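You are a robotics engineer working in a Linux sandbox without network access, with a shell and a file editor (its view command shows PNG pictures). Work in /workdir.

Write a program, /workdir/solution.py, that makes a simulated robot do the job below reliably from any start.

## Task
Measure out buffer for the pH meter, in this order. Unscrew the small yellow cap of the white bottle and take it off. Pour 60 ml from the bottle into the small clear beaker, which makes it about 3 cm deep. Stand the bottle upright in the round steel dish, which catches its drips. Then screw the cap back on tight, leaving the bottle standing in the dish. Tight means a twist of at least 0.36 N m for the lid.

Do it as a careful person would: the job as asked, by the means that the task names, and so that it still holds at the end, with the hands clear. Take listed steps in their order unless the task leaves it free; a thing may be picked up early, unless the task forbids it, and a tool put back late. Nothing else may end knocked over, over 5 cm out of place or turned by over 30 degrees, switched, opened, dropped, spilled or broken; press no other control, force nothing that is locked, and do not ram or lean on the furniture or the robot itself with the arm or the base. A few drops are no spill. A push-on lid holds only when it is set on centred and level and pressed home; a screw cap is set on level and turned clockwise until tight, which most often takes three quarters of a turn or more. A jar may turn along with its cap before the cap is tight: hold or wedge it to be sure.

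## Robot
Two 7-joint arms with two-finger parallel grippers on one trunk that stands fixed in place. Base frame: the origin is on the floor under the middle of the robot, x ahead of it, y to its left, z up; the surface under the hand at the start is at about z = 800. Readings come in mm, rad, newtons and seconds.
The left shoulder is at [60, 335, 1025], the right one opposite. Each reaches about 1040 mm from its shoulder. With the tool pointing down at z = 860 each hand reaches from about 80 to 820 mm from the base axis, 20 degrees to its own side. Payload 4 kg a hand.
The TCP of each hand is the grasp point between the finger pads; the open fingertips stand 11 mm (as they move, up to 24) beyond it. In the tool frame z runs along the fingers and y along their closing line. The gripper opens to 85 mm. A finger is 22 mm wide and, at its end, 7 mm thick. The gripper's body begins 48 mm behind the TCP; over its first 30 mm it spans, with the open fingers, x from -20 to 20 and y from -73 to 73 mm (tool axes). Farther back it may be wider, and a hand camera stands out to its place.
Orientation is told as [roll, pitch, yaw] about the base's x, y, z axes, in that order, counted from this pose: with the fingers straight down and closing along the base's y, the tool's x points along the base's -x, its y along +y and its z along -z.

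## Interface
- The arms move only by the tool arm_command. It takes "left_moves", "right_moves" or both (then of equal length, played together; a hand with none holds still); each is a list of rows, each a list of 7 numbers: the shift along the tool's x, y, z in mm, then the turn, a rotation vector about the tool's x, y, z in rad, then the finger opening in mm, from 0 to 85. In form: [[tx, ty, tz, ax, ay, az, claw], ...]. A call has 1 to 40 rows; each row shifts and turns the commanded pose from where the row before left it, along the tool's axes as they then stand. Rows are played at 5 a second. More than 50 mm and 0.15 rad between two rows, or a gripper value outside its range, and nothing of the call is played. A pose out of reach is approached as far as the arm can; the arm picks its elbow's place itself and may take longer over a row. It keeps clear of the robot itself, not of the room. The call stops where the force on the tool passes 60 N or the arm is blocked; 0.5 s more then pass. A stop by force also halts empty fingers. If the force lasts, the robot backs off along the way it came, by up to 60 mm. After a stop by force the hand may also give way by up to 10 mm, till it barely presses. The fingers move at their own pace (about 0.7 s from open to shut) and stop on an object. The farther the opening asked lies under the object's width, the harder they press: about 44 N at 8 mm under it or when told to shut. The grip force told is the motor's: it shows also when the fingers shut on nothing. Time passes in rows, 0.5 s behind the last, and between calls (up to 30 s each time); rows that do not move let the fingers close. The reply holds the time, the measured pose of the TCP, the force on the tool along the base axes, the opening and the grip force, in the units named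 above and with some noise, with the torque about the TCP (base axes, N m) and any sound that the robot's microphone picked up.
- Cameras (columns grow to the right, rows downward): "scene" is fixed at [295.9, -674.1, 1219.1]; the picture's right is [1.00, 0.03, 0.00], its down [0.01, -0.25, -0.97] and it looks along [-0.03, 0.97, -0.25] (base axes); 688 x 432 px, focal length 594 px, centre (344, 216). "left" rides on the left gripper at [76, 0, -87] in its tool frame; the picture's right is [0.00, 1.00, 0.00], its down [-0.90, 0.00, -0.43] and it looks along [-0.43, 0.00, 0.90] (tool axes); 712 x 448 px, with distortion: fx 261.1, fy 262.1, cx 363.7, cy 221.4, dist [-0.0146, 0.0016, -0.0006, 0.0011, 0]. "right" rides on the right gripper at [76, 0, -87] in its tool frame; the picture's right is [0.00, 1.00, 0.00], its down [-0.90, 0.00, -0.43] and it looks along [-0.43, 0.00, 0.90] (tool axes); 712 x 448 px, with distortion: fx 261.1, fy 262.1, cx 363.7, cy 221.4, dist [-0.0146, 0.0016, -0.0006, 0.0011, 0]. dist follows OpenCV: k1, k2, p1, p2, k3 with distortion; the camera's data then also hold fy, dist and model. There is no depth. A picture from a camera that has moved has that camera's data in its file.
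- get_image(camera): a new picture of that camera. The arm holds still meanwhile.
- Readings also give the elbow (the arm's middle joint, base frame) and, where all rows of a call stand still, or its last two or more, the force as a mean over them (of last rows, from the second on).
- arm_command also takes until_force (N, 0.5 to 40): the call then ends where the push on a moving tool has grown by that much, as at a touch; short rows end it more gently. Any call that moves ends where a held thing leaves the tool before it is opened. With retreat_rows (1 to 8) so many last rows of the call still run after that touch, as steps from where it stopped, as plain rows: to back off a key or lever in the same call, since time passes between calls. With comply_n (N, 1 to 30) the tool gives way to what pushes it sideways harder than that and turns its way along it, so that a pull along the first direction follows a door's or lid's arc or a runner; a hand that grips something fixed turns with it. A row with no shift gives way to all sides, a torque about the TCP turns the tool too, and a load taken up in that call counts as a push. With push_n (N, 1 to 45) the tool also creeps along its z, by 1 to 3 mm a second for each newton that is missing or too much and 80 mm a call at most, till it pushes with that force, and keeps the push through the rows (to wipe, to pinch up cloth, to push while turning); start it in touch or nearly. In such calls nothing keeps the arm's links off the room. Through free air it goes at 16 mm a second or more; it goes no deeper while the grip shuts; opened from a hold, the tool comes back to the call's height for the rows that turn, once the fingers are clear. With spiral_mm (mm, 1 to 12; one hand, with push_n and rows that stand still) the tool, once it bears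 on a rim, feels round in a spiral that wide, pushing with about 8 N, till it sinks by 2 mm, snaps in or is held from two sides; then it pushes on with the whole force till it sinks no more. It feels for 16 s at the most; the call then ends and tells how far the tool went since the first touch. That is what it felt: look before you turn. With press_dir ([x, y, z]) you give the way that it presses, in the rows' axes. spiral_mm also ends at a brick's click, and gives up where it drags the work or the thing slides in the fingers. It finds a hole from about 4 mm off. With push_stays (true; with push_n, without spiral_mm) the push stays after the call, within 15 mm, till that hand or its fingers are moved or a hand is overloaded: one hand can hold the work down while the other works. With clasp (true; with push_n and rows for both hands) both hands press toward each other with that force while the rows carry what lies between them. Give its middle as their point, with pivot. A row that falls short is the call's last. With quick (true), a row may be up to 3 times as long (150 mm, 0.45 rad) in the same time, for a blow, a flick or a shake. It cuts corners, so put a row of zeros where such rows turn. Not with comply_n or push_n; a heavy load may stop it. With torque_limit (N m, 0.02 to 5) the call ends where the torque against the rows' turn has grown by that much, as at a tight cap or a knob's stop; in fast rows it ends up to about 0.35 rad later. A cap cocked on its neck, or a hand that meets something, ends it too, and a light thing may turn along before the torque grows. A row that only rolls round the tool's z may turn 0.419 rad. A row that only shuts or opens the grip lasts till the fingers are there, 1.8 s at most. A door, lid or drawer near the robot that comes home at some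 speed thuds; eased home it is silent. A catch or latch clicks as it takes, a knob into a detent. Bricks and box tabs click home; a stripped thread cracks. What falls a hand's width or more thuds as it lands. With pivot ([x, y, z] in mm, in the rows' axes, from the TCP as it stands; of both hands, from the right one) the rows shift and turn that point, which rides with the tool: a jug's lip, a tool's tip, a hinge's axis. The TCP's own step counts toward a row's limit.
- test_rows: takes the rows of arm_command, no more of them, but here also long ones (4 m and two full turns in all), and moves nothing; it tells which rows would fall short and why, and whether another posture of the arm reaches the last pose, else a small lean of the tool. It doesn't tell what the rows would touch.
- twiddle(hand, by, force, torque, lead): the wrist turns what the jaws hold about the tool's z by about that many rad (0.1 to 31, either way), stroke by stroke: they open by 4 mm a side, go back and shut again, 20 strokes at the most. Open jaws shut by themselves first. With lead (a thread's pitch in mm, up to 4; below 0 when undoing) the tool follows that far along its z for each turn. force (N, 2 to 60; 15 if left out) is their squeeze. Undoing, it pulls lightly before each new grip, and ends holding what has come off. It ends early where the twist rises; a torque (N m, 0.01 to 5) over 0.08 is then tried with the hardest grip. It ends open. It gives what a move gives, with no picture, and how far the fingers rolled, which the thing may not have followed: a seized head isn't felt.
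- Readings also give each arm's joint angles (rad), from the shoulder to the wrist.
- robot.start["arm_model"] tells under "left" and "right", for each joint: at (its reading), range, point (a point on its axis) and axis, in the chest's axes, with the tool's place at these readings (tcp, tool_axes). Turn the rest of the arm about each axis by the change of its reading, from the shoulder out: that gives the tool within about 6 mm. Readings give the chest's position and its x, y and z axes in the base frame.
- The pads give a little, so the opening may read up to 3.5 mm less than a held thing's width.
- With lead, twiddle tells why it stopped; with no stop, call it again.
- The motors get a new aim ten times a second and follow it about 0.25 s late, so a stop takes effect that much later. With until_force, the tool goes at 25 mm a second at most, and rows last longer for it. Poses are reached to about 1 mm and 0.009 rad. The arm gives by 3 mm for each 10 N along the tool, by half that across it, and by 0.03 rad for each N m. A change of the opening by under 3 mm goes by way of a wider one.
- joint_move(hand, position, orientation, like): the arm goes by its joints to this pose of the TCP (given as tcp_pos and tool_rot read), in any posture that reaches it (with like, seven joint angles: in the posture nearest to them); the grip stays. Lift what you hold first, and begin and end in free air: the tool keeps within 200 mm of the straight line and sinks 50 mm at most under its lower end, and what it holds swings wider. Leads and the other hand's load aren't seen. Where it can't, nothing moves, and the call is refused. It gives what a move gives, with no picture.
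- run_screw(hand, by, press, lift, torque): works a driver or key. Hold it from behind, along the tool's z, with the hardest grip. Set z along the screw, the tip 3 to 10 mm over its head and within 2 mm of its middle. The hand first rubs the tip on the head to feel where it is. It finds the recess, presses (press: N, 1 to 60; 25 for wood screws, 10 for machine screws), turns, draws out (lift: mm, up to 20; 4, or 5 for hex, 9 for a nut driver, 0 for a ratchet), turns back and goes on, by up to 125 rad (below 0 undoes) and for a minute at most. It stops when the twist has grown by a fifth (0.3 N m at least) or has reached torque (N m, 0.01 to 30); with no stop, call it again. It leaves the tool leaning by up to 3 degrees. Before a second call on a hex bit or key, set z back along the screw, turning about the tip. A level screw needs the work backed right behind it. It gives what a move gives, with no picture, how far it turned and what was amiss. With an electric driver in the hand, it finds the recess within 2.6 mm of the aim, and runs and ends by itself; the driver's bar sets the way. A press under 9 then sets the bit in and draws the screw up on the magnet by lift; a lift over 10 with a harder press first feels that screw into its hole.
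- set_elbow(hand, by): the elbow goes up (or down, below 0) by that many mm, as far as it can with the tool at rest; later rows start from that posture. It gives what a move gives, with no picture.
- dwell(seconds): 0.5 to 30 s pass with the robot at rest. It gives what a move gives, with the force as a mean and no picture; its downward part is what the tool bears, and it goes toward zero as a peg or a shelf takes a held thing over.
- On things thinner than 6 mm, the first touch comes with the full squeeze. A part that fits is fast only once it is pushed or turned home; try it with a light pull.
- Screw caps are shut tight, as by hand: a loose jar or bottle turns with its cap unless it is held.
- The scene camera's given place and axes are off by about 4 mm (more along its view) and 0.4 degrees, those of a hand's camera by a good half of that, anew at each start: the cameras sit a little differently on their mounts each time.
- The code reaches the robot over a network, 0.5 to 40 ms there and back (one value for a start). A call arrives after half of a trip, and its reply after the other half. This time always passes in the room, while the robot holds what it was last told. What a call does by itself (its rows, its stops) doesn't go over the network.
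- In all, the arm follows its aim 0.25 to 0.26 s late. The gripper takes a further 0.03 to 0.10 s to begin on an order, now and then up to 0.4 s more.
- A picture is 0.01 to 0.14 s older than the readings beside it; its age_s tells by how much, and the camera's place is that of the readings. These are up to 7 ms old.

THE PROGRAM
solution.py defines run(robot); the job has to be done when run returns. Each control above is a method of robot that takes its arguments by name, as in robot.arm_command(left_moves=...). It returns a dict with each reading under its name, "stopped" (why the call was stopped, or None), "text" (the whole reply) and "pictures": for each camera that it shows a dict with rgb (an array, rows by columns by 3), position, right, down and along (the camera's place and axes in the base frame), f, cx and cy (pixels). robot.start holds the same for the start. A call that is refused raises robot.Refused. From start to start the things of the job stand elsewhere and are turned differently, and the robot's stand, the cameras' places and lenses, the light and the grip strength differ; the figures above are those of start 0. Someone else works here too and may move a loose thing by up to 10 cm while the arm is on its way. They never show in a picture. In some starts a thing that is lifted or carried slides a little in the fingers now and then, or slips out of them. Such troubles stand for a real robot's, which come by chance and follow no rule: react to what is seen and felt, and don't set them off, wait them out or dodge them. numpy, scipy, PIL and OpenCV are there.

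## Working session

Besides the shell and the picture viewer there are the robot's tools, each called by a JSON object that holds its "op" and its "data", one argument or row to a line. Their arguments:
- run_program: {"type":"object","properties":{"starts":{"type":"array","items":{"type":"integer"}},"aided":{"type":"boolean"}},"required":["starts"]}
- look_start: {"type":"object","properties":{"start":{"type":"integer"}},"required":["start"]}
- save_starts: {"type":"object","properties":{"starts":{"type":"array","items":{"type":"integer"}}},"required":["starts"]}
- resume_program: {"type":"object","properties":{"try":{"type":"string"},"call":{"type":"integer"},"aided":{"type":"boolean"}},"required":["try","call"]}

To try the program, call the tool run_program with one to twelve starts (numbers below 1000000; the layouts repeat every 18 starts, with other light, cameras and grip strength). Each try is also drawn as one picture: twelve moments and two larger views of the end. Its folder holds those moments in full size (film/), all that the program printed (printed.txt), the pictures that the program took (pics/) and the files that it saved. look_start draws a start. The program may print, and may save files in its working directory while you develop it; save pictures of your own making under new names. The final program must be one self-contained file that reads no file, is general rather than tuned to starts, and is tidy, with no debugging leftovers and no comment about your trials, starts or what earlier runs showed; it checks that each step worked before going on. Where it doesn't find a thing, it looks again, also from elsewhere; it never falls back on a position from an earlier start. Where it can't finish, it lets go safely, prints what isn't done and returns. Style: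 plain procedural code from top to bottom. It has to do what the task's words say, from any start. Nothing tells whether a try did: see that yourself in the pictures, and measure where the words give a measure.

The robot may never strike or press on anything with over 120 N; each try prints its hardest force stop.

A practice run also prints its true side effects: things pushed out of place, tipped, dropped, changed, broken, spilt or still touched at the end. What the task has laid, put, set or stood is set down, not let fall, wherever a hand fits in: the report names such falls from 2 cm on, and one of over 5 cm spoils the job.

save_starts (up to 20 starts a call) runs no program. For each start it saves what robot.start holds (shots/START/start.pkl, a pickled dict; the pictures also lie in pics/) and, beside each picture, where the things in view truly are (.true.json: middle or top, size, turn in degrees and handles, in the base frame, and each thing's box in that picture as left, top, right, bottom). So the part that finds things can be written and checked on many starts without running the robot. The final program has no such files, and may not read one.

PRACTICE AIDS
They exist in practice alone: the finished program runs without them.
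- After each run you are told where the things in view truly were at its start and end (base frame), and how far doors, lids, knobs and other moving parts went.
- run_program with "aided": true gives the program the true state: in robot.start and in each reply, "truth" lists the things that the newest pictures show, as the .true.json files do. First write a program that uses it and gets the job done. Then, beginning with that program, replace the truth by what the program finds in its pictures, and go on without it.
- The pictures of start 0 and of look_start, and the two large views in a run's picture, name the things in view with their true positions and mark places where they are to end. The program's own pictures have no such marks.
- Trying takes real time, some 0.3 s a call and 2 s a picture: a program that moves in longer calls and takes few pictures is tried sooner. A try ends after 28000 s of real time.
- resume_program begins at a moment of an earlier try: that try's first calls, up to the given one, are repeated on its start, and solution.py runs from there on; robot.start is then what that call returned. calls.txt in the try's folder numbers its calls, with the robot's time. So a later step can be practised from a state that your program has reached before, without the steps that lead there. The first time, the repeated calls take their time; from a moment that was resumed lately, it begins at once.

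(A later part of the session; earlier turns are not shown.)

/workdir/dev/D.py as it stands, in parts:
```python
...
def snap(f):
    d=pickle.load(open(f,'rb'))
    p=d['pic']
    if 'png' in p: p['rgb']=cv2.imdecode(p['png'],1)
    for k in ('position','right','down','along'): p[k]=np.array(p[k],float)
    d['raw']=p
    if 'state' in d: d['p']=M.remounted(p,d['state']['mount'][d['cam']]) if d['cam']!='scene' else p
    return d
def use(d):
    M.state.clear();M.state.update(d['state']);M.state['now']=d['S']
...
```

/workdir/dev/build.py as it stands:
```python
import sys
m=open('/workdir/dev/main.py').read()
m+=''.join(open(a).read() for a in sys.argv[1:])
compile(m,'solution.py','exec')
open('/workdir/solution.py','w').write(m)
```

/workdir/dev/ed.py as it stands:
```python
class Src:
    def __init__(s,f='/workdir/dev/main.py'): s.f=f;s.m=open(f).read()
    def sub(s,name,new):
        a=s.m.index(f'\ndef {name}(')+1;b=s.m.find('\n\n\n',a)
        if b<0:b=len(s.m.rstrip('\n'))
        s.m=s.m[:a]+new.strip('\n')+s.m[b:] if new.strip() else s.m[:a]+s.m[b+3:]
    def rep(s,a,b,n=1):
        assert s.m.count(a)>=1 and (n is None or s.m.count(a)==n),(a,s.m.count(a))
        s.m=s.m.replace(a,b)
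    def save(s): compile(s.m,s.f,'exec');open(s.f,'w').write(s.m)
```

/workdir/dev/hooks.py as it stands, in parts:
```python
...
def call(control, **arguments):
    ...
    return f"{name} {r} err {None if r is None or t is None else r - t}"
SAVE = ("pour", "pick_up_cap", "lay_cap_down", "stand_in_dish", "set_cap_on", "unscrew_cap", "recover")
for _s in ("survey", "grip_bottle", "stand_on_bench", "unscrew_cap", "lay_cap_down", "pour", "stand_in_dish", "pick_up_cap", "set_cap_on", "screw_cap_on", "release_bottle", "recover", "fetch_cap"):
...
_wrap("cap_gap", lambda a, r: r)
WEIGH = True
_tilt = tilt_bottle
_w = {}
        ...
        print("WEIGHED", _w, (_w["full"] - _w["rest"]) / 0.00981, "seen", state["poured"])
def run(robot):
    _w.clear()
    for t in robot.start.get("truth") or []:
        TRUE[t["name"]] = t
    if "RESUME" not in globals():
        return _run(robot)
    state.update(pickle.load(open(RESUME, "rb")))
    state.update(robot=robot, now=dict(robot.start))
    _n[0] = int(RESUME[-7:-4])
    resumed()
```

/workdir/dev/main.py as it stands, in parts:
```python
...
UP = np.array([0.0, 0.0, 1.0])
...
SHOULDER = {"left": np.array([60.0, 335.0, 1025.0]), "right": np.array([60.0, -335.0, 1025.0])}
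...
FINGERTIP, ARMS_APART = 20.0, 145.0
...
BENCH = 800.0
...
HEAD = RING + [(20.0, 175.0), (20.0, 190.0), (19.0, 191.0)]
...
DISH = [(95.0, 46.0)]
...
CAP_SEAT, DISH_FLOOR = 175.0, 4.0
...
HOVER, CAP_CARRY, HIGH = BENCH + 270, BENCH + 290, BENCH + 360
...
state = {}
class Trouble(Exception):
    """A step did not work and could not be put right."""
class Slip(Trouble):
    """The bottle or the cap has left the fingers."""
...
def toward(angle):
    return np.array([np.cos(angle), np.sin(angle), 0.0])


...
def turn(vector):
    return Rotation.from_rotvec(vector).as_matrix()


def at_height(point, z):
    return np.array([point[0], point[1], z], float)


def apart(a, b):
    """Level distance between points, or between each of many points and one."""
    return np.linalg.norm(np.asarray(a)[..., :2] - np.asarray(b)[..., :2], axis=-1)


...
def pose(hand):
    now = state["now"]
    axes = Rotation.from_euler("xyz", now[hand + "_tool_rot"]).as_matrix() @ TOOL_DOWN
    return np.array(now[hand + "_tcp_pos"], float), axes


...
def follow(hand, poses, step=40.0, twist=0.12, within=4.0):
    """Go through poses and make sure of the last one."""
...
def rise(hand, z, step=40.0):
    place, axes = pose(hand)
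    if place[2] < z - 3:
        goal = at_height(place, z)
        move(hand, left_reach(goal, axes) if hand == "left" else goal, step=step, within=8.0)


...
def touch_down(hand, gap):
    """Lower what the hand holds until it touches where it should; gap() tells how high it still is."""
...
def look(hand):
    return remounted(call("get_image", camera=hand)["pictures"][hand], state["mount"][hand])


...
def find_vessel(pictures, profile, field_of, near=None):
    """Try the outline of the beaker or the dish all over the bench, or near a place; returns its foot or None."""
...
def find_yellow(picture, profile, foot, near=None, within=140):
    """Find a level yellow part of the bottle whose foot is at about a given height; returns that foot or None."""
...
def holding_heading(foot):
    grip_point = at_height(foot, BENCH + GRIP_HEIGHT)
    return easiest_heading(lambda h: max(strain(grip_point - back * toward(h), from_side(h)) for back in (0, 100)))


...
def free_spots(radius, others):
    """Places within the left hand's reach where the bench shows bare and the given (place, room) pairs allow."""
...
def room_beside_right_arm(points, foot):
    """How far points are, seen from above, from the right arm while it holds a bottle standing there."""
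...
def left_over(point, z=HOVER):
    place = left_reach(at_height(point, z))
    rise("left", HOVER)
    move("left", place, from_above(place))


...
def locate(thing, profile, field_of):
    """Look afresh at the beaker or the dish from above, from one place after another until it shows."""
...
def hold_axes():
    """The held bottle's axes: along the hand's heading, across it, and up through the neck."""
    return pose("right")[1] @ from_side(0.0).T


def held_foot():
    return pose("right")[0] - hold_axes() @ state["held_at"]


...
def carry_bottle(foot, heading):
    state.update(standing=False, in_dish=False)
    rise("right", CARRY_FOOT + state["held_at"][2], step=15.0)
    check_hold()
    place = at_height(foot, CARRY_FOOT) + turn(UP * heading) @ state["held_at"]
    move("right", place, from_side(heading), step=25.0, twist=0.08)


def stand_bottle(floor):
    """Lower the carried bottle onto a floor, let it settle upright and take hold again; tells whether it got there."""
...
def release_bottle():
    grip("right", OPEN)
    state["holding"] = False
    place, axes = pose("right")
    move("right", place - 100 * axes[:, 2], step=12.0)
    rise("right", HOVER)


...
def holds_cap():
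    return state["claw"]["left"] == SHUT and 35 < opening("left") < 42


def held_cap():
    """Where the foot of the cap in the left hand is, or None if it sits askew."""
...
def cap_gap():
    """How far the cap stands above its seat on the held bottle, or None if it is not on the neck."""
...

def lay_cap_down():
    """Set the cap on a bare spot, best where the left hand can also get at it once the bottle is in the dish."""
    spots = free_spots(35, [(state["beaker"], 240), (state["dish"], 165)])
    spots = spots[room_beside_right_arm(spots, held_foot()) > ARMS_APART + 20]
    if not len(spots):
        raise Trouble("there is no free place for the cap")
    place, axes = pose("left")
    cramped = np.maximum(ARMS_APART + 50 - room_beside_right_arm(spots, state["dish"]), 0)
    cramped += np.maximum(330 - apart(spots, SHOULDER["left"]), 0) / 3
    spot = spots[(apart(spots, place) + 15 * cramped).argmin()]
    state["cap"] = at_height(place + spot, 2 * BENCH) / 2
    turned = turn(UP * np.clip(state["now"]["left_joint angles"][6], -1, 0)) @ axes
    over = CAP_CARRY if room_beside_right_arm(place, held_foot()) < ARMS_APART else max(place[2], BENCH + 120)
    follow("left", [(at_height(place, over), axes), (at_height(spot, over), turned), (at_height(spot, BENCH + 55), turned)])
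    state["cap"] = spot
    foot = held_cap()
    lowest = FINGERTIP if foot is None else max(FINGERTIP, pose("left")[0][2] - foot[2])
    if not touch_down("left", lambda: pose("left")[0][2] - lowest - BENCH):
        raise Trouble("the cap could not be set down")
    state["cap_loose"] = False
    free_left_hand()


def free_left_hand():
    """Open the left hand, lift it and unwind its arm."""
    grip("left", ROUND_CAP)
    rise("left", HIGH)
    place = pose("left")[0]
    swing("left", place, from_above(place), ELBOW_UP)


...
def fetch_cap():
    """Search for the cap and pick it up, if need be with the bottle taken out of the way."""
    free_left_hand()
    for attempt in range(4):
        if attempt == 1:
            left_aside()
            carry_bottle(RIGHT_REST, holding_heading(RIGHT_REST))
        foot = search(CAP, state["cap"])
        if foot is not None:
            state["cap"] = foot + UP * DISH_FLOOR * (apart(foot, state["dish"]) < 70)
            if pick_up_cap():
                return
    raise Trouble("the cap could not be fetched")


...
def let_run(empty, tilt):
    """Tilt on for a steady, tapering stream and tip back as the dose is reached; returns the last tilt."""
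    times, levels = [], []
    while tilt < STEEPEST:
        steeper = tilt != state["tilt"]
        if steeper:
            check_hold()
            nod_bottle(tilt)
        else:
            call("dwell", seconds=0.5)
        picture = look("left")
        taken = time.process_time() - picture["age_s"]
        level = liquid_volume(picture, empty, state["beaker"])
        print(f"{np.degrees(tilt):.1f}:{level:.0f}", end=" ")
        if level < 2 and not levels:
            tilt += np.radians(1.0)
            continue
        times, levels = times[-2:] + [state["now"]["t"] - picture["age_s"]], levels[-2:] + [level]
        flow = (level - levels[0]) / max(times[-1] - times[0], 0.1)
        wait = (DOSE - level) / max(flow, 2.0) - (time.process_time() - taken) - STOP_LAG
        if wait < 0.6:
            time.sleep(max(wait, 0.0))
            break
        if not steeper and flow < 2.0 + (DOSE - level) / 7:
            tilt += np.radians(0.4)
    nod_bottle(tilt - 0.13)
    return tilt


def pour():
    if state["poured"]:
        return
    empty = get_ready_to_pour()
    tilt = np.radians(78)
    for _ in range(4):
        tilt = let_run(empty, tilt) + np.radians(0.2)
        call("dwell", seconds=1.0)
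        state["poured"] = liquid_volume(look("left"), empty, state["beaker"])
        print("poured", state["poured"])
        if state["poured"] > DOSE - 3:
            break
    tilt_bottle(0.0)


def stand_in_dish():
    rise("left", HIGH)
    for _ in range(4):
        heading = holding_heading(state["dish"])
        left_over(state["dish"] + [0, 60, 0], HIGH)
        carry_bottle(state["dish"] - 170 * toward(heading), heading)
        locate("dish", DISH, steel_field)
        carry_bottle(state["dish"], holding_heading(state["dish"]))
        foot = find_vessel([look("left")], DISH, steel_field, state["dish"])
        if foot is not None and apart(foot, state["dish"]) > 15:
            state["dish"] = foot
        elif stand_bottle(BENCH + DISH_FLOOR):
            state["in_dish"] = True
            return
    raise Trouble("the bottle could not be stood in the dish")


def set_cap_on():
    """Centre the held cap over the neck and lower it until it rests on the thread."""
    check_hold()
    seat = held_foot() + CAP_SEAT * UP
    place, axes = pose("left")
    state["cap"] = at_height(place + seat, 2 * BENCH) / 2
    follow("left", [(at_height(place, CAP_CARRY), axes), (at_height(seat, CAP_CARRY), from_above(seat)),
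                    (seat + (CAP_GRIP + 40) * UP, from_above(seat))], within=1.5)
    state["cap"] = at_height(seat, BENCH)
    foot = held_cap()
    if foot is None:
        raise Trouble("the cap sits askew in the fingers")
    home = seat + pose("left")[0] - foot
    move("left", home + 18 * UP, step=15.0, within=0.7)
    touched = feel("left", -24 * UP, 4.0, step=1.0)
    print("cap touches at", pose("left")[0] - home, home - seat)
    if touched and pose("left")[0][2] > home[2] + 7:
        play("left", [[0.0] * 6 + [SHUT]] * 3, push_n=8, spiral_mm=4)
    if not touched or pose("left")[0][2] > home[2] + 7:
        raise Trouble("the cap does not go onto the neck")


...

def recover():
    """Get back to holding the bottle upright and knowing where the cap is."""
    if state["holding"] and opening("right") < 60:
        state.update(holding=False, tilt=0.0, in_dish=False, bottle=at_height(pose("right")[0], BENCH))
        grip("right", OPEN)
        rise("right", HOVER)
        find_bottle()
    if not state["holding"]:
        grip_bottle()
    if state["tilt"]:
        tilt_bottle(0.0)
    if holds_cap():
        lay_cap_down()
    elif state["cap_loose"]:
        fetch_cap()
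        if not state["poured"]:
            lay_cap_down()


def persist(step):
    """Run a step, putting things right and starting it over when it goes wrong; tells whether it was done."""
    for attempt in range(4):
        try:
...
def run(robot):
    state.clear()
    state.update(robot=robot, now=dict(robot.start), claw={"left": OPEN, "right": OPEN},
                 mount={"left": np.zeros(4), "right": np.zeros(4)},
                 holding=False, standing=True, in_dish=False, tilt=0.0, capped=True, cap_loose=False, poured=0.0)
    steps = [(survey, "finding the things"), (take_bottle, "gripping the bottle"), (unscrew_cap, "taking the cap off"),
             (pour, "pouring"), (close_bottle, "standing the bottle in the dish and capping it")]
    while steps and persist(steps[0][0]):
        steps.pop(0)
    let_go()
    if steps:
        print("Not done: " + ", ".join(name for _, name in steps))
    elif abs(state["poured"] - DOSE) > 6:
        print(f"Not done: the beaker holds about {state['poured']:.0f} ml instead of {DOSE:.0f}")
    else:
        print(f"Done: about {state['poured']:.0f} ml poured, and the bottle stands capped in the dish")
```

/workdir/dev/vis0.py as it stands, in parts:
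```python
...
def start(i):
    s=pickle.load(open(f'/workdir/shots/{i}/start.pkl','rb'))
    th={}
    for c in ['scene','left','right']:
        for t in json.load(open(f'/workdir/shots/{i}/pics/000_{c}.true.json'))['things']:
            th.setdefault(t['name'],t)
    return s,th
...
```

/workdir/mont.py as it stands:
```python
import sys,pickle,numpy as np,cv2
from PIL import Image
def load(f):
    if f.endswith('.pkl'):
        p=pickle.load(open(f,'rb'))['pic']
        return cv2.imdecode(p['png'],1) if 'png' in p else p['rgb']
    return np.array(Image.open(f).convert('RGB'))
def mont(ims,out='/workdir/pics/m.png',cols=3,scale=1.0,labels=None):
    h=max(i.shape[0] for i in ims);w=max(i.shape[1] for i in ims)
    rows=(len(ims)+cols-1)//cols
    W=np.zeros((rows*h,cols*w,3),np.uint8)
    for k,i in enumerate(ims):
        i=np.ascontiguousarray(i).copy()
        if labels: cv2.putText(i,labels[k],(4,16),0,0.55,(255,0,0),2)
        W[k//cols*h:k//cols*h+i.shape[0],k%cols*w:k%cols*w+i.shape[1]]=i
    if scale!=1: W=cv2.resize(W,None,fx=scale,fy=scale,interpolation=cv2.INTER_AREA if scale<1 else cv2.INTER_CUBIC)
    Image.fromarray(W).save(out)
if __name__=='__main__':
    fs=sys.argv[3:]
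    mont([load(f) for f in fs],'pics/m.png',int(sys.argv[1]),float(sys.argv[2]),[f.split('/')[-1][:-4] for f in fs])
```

```bash
cd /workdir/dev && python3 - <<'E'
from ed import Src
s=Src()
s.sub('lay_cap_down','''
def lay_cap_down():
    """Set the cap on a bare spot, best where the left hand can also get at it once the bottle is in the dish."""
    spots = free_spots(35, [(state["beaker"], 240), (state["dish"], 165)])
    spots = spots[room_beside_right_arm(spots, held_foot()) > ARMS_APART + 20]
    for _ in range(3):
        if not len(spots):
            break
        place, axes = pose("left")
        cramped = np.maximum(ARMS_APART + 50 - room_beside_right_arm(spots, state["dish"]), 0)
        cramped += np.maximum(330 - apart(spots, SHOULDER["left"]), 0) / 3
        spot = spots[(apart(spots, place) + 15 * cramped).argmin()]
        state["cap"] = (at_height(place, BENCH) + spot) / 2
        unwound = turn(UP * np.clip(state["now"]["left_joint angles"][6], -1, 0)) @ axes
        over = CAP_CARRY if room_beside_right_arm(place, held_foot()) < ARMS_APART else max(place[2], BENCH + 120)
        follow("left", [(at_height(place, over), axes), (at_height(spot, over), unwound),
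                        (at_height(spot, BENCH + 100), unwound)])
        state["cap"], foot = spot, held_cap()
        overhang = FINGERTIP if foot is None else max(FINGERTIP, pose("left")[0][2] - foot[2])
        if touch_down("left", lambda: pose("left")[0][2] - overhang - BENCH):
            state["cap_loose"] = False
            free_left_hand()
            return
        spots = spots[apart(spots, spot) > 80]
    raise Trouble("there is no free place for the cap")
''')
s.rep('state["cap"] = at_height(place + seat, 2 * BENCH) / 2','state["cap"] = at_height((place + seat) / 2, BENCH)')
s.rep('''    print("cap touches at", pose("left")[0] - home, home - seat)
''','')
s.rep('''        print(f"{np.degrees(tilt):.1f}:{level:.0f}", end=" ")
''','')
s.rep('''        print("poured", state["poured"])
''','')
s.rep('''        times, levels = times[-2:]''','''        state["poured"] = level
        times, levels = times[-2:]''')
s.sub('stand_in_dish','''
def stand_in_dish():
    """Stand the bottle in the middle of the dish, which the left camera watches from above."""
    def over_dish():
        foot = find_vessel([look("left")], DISH, steel_field, state["dish"])
        return foot is not None and apart(foot, held_foot()) < 30

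    rise("left", HIGH)
    for _ in range(4):
        heading = holding_heading(state["dish"])
        left_over(state["dish"] + [0, 60, 0], HIGH)
        carry_bottle(state["dish"] - 170 * toward(heading), heading)
        locate("dish", DISH, steel_field)
        carry_bottle(state["dish"], holding_heading(state["dish"]))
        if over_dish() and stand_bottle(BENCH + DISH_FLOOR) and over_dish():
            state["in_dish"] = True
            return
    raise Trouble("the bottle could not be stood in the dish")
''')
s.rep('''    elif state["cap_loose"]:
        fetch_cap()
        if not state["poured"]:
            lay_cap_down()
''','''    elif state["cap_loose"]:
        free_left_hand()
        if cap_gap() is not None:
            state.update(capped=True, cap_loose=False)
        else:
            fetch_cap()
            if not state["poured"]:
                lay_cap_down()
''')
s.rep('''    free_left_hand()
    for attempt in range(4):
        if attempt == 1:''','''    for attempt in range(4):
        if attempt == 1:''')
s.rep('''def recover():''','''def leave_bottle():
    if not state["in_dish"]:
        stand_in_dish()
    release_bottle()
    if find_yellow(look("right"), HEAD, state["bottle"][2], state["bottle"], 15) is None:
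        state["in_dish"] = False
        raise Trouble("the bottle does not stand where it was left")


def recover():''')
s.rep('''             (pour, "pouring"), (close_bottle, "standing the bottle in the dish and capping it")]''','''             (pour, "pouring"), (close_bottle, "capping the bottle"), (leave_bottle, "leaving it in the dish")]''')
s.save()

h=Src('/workdir/dev/hooks.py')
h.rep('WEIGH = True','WEIGH = False')
h.rep('''def run(robot):
    _w.clear()''','''_lv = liquid_volume
def liquid_volume(*a):
    v = _lv(*a)
    print(f"{np.degrees(state['tilt']):.1f}:{v:.0f}", end=" ")
    return v
def run(robot):
    _w.clear()''')
h.save()
E
cat > faults.py <<'E'

# ---- practice-only fault injection
def _after(name, n, act):
    f, k = globals()[name], [0]
    def g(*a, **kw):
        r = f(*a, **kw)
        k[0] += 1
        if k[0] == n:
            print("FAULT after", name)
            return act(r)
        return r
    globals()[name] = g
def _shift(**d):
    def act(r):
        for k, v in d.items():
            state[k] = state[k] + np.array([*v, 0.0])
        return r
    return act
def _drop_in(where, n, test):
    f, k = globals()["play"], [0]
    def g(hand, rows, **o):
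        if hand == "left" and where in [x.name for x in traceback.extract_stack()] and test(rows) and holds_cap():
            k[0] += 1
            if k[0] == n:
                f(hand, rows[:int(len(rows) * DROP_AT) or 1], **o)
                print("FAULT drop at", pose("left")[0])
                state["robot"].arm_command(left_moves=[[0] * 6 + [50]] * 3)
                call("arm_command", left_moves=[[0] * 6 + [0]] * 3)
                raise Slip("dropped on purpose")
        return f(hand, rows, **o)
    globals()["play"] = g
_run2 = run
def run(robot):
    global DROP_AT
    x = [t for t in robot.start["truth"] if t["name"] == "buffer bottle"][0]["centre"][0]
    if x == 310:
        _after("survey", 1, _shift(bottle=(40, 70), beaker=(-60, 70), dish=(30, -90)))
        _after("lay_cap_down", 1, _shift(cap=(60, -70)))
    elif x == 500:
        DROP_AT = 0.1
        _drop_in("unscrew_cap", 1, lambda rows: True)
        _after("screw_cap_on", 1, lambda r: False)
    elif x == 439:
        DROP_AT = 0.55
        _drop_in("lay_cap_down", 1, lambda rows: True)
    elif x == 448:
        DROP_AT = 0.7
        _drop_in("set_cap_on", 1, lambda rows: True)
    _run2(robot)
E
cat > t16.py <<'E'
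from D import *
import main as M
bad=0;n=0
for f in sorted(glob.glob('../runs/013_*/s*_right.pkl')):
    d=snap(f);use(d)
    if 'check_hold' in d['where'] and not d['state']['capped'] and not d['state']['tilt']:
        M.look=lambda h:d['p'];n+=1
        g=M.cap_gap()
        if g is not None: print(f,g)
print(n)
E
python3 t16.py; cd ..; python3 dev/build.py dev/hooks.py dev/faults.py
```

```text
73
```

{"op": "run_program", "data": {
  "starts": [0,3,9,14],
  "aided": true
}}

```text
start 0: the program ran to its end; ended at 294 s after 221 calls; force stops 0; side effects: none; picture: runs/014_start0/film.png
truly, at the start (base frame, mm): buffer bottle middle [310.0, -81.0, 894.0], turned 93.0 degrees; beaker middle [500.0, -23.0, 835.0], turned 68.0 degrees; catch dish middle [418.0, 197.0, 823.0], turned 122.0 degrees; lid middle [310.0, -81.0, 983.0], turned 93.0 degrees; shoulder pad middle [640.0, 213.0, 806.0]; shoulder pad middle [640.0, 23.0, 806.0]; shade card middle [630.0, 410.0, 802.0], turned -90.0 degrees; brass eyelet middle [600.0, -130.0, 802.0], turned 90.0 degrees; needle detector sense dial middle [809.0, 88.0, 872.0], turned to 0.0 degrees (shut 0.0, open 60.0)
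truly, at the end (base frame, mm): buffer bottle middle [418.0, 197.0, 898.0], turned 87.0 degrees; beaker middle [500.0, -23.0, 835.0], turned 68.0 degrees; catch dish middle [418.0, 197.0, 823.0], turned 122.0 degrees; lid middle [418.0, 197.0, 987.0], turned 11.0 degrees; shoulder pad middle [640.0, 23.0, 806.0]; shoulder pad middle [640.0, 213.0, 806.0]; needle detector sense dial middle [809.0, 88.0, 872.0], turned to 0.0 degrees (shut 0.0, open 60.0); shade card middle [630.0, 410.0, 802.0], turned -90.0 degrees
truly, parts that move: needle detector sense dial turns from 0 (shut) to 60 (open) degrees: 0 at the start, 0 to 0 on the way, 0 at the end; needle detector power switch turns from -7 (shut) to 7 (open) degrees: -7 at the start, -7 to -7 on the way, -7 at the end; eyelet press ram slides from 0 (shut) to 42 (open) mm: -0 at the start, -0 to -0 on the way, -0 at the end; colour meter read button slides from 0 (shut) to 3 (open) mm: -0 at the start, -0 to -0 on the way, -0 at the end
[0] t=0.0 survey
FAULT after survey
[8] t=7.5 grip_bottle
   [31] t=31.1 held_at [  0.99   0.   108.74] open 79.1 tilt 0
[31] t=31.1 unscrew_cap
   [38] twiddle dz 9.2  -5.079 strokes: 3 stopped: it has come off its thread and i
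[39] t=60.4 lay_cap_down
FAULT after lay_cap_down
[46] t=83.2 pour
   [52] find_vessel beaker None err None
   [58] find_vessel beaker [500.31 -26.08 800.  ] err [ 0.31 -3.08  0.  ]
78.0:0 79.0:0 80.0:0 81.0:0 82.0:11 82.0:23 82.0:28 82.0:31 82.4:37 82.4:41 82.4:47 82.4:52 82.4:56 75.0:60 [112] t=129.2 stand_in_dish
   [121] find_vessel catch dish None err None
[140] t=153.5 pick_up_cap
[140] t=153.5 fetch_cap
[142] t=154.4 pick_up_cap
[148] t=165.3 pick_up_cap
[159] t=175.2 stand_in_dish
   [169] t=185.9 held_at [  2.28   0.   113.92] open 79.4 tilt 0
   [178] t=195.9 held_at [ -0.94   0.   110.04] open 79.4 tilt 0
[179] t=195.9 set_cap_on
   [182] held_cap [ 1.14 -0.13 15.35] tilt 1
   [187] t=208.3 arm_command stopped=stopped in row 3 (left hand): it sank and bears again, or is held from two  []
Trouble: the cap does not go onto the neck
[187] t=208.3 recover
[187] t=208.3 lay_cap_down
   [189] held_cap [ 1.18  0.03 15.52] tilt 0
[194] t=222.9 pick_up_cap
[205] t=232.5 set_cap_on
   [212] t=247.7 arm_command stopped=stopped in row 3 (left hand): it sank and bears again, or is held from two  []
[212] t=247.7 screw_cap_on
   [213] twiddle dz -1.9  4.241 strokes: 4 stopped: the twist at the wrist rose to th
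   [216] cap_gap -0.6391847201749454
[216] t=287.7 release_bottle
Done: about 60 ml poured, and the bottle stands capped in the dish

start 3: the program crashed; ended at 63 s after 38 calls; force stops 0; side effects: buffer bottle is still touched; buffer bottle/cap is still touched; picture: runs/014_start3/film.png
truly, at the start (base frame, mm): buffer bottle middle [500.0, -74.0, 894.0], turned -28.0 degrees; beaker middle [508.0, -248.0, 835.0], turned 172.0 degrees; catch dish middle [448.0, 295.0, 823.0], turned 62.0 degrees; lid middle [500.0, -74.0, 983.0], turned -28.0 degrees; brass eyelet middle [650.0, -220.0, 802.0], turned 90.0 degrees; brass eyelet middle [650.0, -130.0, 802.0], turned 90.0 degrees; brass eyelet middle [680.0, -175.0, 802.0], turned 90.0 degrees; leather tab middle [640.0, -330.0, 802.0], turned -90.0 degrees; shoulder pad middle [690.0, 213.0, 806.0]; leather tab middle [710.0, -330.0, 802.0], turned -90.0 degrees; shoulder pad middle [690.0, 23.0, 806.0]
truly, at the end (base frame, mm): buffer bottle middle [500.0, -74.0, 894.0], turned -27.0 degrees; beaker middle [508.0, -248.0, 835.0], turned 172.0 degrees; catch dish middle [448.0, 295.0, 823.0], turned 62.0 degrees; lid middle [343.0, -21.0, 872.0], turned -162.0 degrees; brass eyelet middle [650.0, -130.0, 802.0], turned 90.0 degrees; brass eyelet middle [680.0, -175.0, 802.0], turned 90.0 degrees; brass eyelet middle [650.0, -220.0, 802.0], turned 90.0 degrees; shoulder pad middle [690.0, 23.0, 806.0]; leather tab middle [640.0, -330.0, 802.0], turned -90.0 degrees; leather tab middle [710.0, -330.0, 802.0], turned -90.0 degrees; shoulder pad middle [690.0, 213.0, 806.0]; tread block middle [680.0, -460.0, 806.0], turned -87.0 degrees
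truly, parts that move: needle detector sense dial turns from 0 (shut) to 60 (open) degrees: 0 at the start, 0 to 0 on the way, 0 at the end; eyelet press ram slides from 0 (shut) to 42 (open) mm: -0 at the start, -0 to -0 on the way, -0 at the end
[0] t=0.0 survey
[9] t=8.5 grip_bottle
   [26] t=27.4 held_at [  0.58  -0.   109.25] open 78.7 tilt 0
[26] t=27.4 unscrew_cap
   [33] twiddle dz 8.9  -4.904 strokes: 3 stopped: it has come off its thread and i
FAULT drop at [ 500.6  -73.  1013.7]
Trouble: dropped on purpose
[35] t=59.2 recover
[35] t=59.2 lay_cap_down
Traceback (most recent call last):
  File "solution.py", line 1242, in run
    _run2(robot)
    ~~~~~^^^^^^^
  File "solution.py", line 1189, in run
    return _run(robot)
  File "solution.py", line 1086, in run
    while steps and persist(steps[0][0]):
                    ~~~~~~~^^^^^^^^^^^^^
  File "solution.py", line 1057, in persist
    recover()
    ~~~~~~~^^
  File "solution.py", line 1138, in g
    r = f(*a, **k)
  File "solution.py", line 1041, in recover
    lay_cap_down()
    ~~~~~~~~~~~~^^
  File "solution.py", line 1138, in g
    r = f(*a, **k)
  File "solution.py", line 772, in lay_cap_down
    state["cap"], foot = spot, held_cap()
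                               ~~~~~~~~^^
  File "solution.py", line 1140, in g
    w = what(a, r)
  File "solution.py", line 1158, in <lambda>
    _wrap("held_cap", lambda a, r: f"{(r - pose('left')[0]) @ pose('left')[1]} tilt {TRUE.get('lid', {}).get('tilt')}" if np.linalg.norm((r - pose('left')[0]) @ pose('left')[1] - [0, 0, 22]) > 2.5 else None)
                                                                                                                                          ~~^~~~~~~~~~~~~~~~~
TypeError: unsupported operand type(s) for -: 'NoneType' and 'float'

start 9: the program ran to its end; ended at 249 s after 176 calls; force stops 0; side effects: none; picture: runs/014_start9/film.png
truly, at the start (base frame, mm): buffer bottle middle [439.0, -11.0, 894.0], turned -17.0 degrees; beaker middle [281.0, -132.0, 835.0], turned -83.0 degrees; catch dish middle [423.0, 334.0, 823.0], turned -54.0 degrees; lid middle [439.0, -11.0, 983.0], turned -17.0 degrees; brass eyelet middle [600.0, -130.0, 802.0], turned 90.0 degrees; brass eyelet middle [600.0, -220.0, 802.0], turned 90.0 degrees; brass eyelet middle [630.0, -175.0, 802.0], turned 90.0 degrees; leather tab middle [590.0, -330.0, 802.0], turned -90.0 degrees; shoulder pad middle [640.0, 23.0, 806.0]; leather tab middle [660.0, -330.0, 802.0], turned -90.0 degrees; eyelet press ram middle [820.0, -220.0, 937.0], slid to -0.0 (shut 0.0, open 42.0)
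truly, at the end (base frame, mm): buffer bottle middle [424.0, 340.0, 898.0], turned -14.0 degrees; beaker middle [281.0, -132.0, 835.0], turned -83.0 degrees; catch dish middle [423.0, 334.0, 823.0], turned -54.0 degrees; lid middle [424.0, 340.0, 987.0], turned 14.0 degrees; shoulder pad middle [640.0, 213.0, 806.0]; shade card middle [630.0, 410.0, 802.0], turned -90.0 degrees; shoulder pad middle [640.0, 23.0, 806.0]; needle detector power switch middle [817.0, 293.0, 867.0], turned to -7.0 degrees (shut -7.0, open 7.0); calibration tile middle [620.0, 540.0, 806.0], turned 90.0 degrees
truly, parts that move: eyelet press ram slides from 0 (shut) to 42 (open) mm: -0 at the start, -0 to -0 on the way, -0 at the end; needle detector sense dial turns from 0 (shut) to 60 (open) degrees: 0 at the start, 0 to 0 on the way, 0 at the end; needle detector power switch turns from -7 (shut) to 7 (open) degrees: -7 at the start, -7 to -7 on the way, -7 at the end; colour meter read button slides from 0 (shut) to 3 (open) mm: -0 at the start, -0 to -0 on the way, -0 at the end
[0] t=0.0 survey
[8] t=7.4 grip_bottle
   [26] t=27.5 held_at [  1.22  -0.   109.59] open 79.2 tilt 0
[26] t=27.5 unscrew_cap
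   [32] twiddle dz 8.0  -5.253 strokes: 3 stopped: it has come off its thread and i
[33] t=56.4 lay_cap_down
FAULT drop at [ 358.8   67.9 1089.4]
Trouble: dropped on purpose
[35] t=61.7 recover
[39] t=77.5 fetch_cap
[41] t=78.3 pick_up_cap
[48] t=90.8 pick_up_cap
[62] t=102.6 lay_cap_down
[69] t=114.8 unscrew_cap
[69] t=114.8 pour
78.0:0 79.0:0 80.0:0 81.0:0 82.0:7 82.0:17 82.0:27 82.0:36 82.0:38 82.4:40 82.4:45 82.8:46 82.8:50 83.2:53 83.2:64 75.8:65 [128] t=153.7 stand_in_dish
[148] t=178.4 pick_up_cap
[159] t=189.5 set_cap_on
   [166] t=202.4 arm_command stopped=stopped in row 3 (left hand): it sank and bears again, or is held from two  []
[166] t=202.4 screw_cap_on
   [167] twiddle dz -1.7  4.241 strokes: 4 stopped: the twist at the wrist rose to th
   [170] cap_gap -0.8427720883660048
[170] t=242.8 release_bottle
Done: about 65 ml poured, and the bottle stands capped in the dish

start 14: the program ran to its end; ended at 270 s after 194 calls; force stops 0; side effects: none; picture: runs/014_start14/film.png
truly, at the start (base frame, mm): buffer bottle middle [448.0, 78.0, 894.0], turned 166.0 degrees; beaker middle [489.0, -256.0, 835.0], turned 159.0 degrees; catch dish middle [405.0, 389.0, 823.0], turned 50.0 degrees; lid middle [448.0, 78.0, 983.0], turned 166.0 degrees; brass eyelet middle [650.0, -130.0, 802.0], turned 90.0 degrees; brass eyelet middle [650.0, -220.0, 802.0], turned 90.0 degrees; brass eyelet middle [680.0, -175.0, 802.0], turned 90.0 degrees; leather tab middle [640.0, -330.0, 802.0], turned -90.0 degrees; shoulder pad middle [690.0, 23.0, 806.0]; leather tab middle [710.0, -330.0, 802.0], turned -90.0 degrees
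truly, at the end (base frame, mm): buffer bottle middle [410.0, 393.0, 898.0], turned 162.0 degrees; beaker middle [489.0, -256.0, 835.0], turned 159.0 degrees; catch dish middle [407.0, 390.0, 823.0], turned 49.0 degrees; lid middle [409.0, 393.0, 987.0], turned 134.0 degrees; shoulder pad middle [690.0, 213.0, 806.0]; shade card middle [680.0, 410.0, 802.0], turned -90.0 degrees; calibration tile middle [670.0, 540.0, 806.0], turned 90.0 degrees
truly, parts that move: eyelet press ram slides from 0 (shut) to 42 (open) mm: -0 at the start, -0 to -0 on the way, -0 at the end; needle detector sense dial turns from 0 (shut) to 60 (open) degrees: 0 at the start, 0 to 0 on the way, 0 at the end; colour meter read button slides from 0 (shut) to 3 (open) mm: -0 at the start, -0 to -0 on the way, -0 at the end; plating gauge power switch turns from -7 (shut) to 7 (open) degrees: -7 at the start, -7 to -7 on the way, -7 at the end; colour meter power switch turns from -7 (shut) to 7 (open) degrees: -7 at the start, -7 to -7 on the way, -7 at the end; needle detector power switch turns from -7 (shut) to 7 (open) degrees: -7 at the start, -7 to -7 on the way, -7 at the end
[0] t=0.0 survey
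[8] t=8.2 grip_bottle
   [27] t=28.2 held_at [ -0.64   0.   107.8 ] open 79.3 tilt 0
[27] t=28.2 unscrew_cap
   [35] twiddle dz 7.9  -5.428 strokes: 3 stopped: it has come off its thread and i
[36] t=59.5 lay_cap_down
[43] t=83.8 pour
78.0:0 79.0:0 80.0:0 81.0:0 82.0:8 82.0:23 82.0:32 82.0:42 82.0:43 82.0:45 82.4:48 82.4:52 82.8:56 75.4:60 [97] t=121.8 stand_in_dish
   [100] t=127.6 held_at [  0.57   0.   108.36] open 78.7 tilt 0
   [116] t=145.7 held_at [ -0.76   0.   110.42] open 78.6 tilt 0
[117] t=145.7 pick_up_cap
[129] t=158.3 set_cap_on
FAULT drop at [ 461.2  491.8 1091. ]
Trouble: dropped on purpose
[132] t=163.8 recover
[136] t=167.1 fetch_cap
[138] t=167.9 pick_up_cap
[144] t=178.9 pick_up_cap
[156] t=189.5 stand_in_dish
[176] t=211.5 set_cap_on
   [184] t=223.6 arm_command stopped=stopped in row 3 (left hand): it sank and bears again, or is held from two  []
[184] t=223.6 screw_cap_on
   [185] twiddle dz -1.3  4.241 strokes: 4 stopped: the twist at the wrist rose to th
   [188] cap_gap -0.7778672643078894
[188] t=263.9 release_bottle
Done: about 60 ml poured, and the bottle stands capped in the dish
```

```bash
cd /workdir/dev && cat > t17.py <<'E'
from D import *
from main import *
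for R in sys.argv[1:]:
    o=[];empty=None
    for f in sorted(glob.glob(f'../runs/{R}/s*_left.pkl')):
        d=snap(f);use(d)
        if 'get_ready_to_pour' in d['where']: empty=d['p']
        elif 'let_run' in d['where'] or d['where'][-2]=='pour' or 'pour' in d['where'][-3:]:
            t=np.degrees(np.arccos(hold_axes()[2,2]))
            if state['tilt']>np.radians(80.5) or 'let_run' not in d['where']:
                o.append(f"{d['S']['t']%100:.1f}|{np.degrees(state['tilt']):.1f}/{t:.2f}:{liquid_volume(d['p'],empty,state['beaker']):.0f}")
    print(R,' '.join(o))
E
python3 t17.py 014_start9 014_start0 013_start12 013_start16 013_start17 013_start10 013_start8
```

```text
014_start9 34.8|81.0/80.70:0 35.8|82.0/82.11:7 36.9|82.0/82.11:17 38.0|82.0/82.11:27 39.2|82.0/82.11:36 40.3|82.0/82.11:38 41.3|82.4/82.42:40 42.4|82.4/82.42:45 43.5|82.8/82.61:46 44.6|82.8/82.61:50 45.7|83.2/83.56:53 46.8|83.2/83.56:64 49.2|75.8/75.70:65
014_start0 12.7|81.0/80.85:0 13.5|82.0/82.02:11 14.6|82.0/82.02:23 15.8|82.0/82.02:28 16.8|82.0/82.02:31 17.7|82.4/82.42:37 18.8|82.4/82.61:41 19.9|82.4/82.59:47 21.0|82.4/82.59:52 22.0|82.4/82.59:56 24.8|75.0/75.16:60
013_start12 46.5|81.0/80.66:2 47.4|82.0/81.94:13 48.5|82.0/82.11:24 49.6|82.0/82.11:31 50.7|82.0/82.11:40 51.9|82.0/82.11:42 52.8|82.4/82.58:45 53.9|82.4/82.58:48 54.8|82.8/82.33:54 55.9|82.8/82.33:55 57.0|82.8/82.33:56 57.9|83.2/83.42:58 60.4|75.8/76.04:64
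013_start16 87.1|81.0/81.01:0 87.9|82.0/81.76:5 89.1|82.0/81.71:12 90.0|82.4/82.52:20 91.1|82.4/82.52:27 92.2|82.4/82.52:36 93.4|82.4/82.52:41 94.5|82.4/82.52:45 95.4|82.8/82.87:46 96.5|82.8/82.87:50 97.4|83.2/83.24:52 98.6|83.2/83.24:56 99.7|83.2/83.24:62 2.1|75.8/75.72:64
013_start17 72.8|81.0/81.00:0 73.6|82.0/81.89:11 74.7|82.0/81.83:21 75.8|82.0/81.83:28 76.9|82.0/81.89:32 77.7|82.4/82.22:38 78.8|82.4/82.22:44 79.9|82.4/82.22:48 81.1|82.4/82.22:50 81.9|82.8/83.11:51 83.1|82.8/83.11:60 85.4|75.4/75.25:62
013_start10 66.1|81.0/80.87:2 67.1|82.0/81.90:10 68.2|82.0/81.90:20 69.4|82.0/81.90:29 70.6|82.0/81.90:32 71.5|82.4/82.44:39 72.7|82.4/82.46:45 73.8|82.4/82.46:48 75.0|82.4/82.46:53 76.2|82.4/82.46:58 78.6|75.0/75.09:58
013_start8 75.8|81.0/81.38:0 76.8|82.0/81.74:7 78.0|82.0/81.68:17 79.2|82.0/81.68:19 80.2|82.4/82.53:27 81.4|82.4/82.53:39 82.6|82.4/82.53:43 83.8|82.4/82.53:46 84.8|82.8/82.89:50 85.9|82.8/82.83:53 87.2|82.8/82.83:56 88.2|83.2/83.24:57 89.3|83.2/83.24:60 91.8|75.8/75.70:61
```

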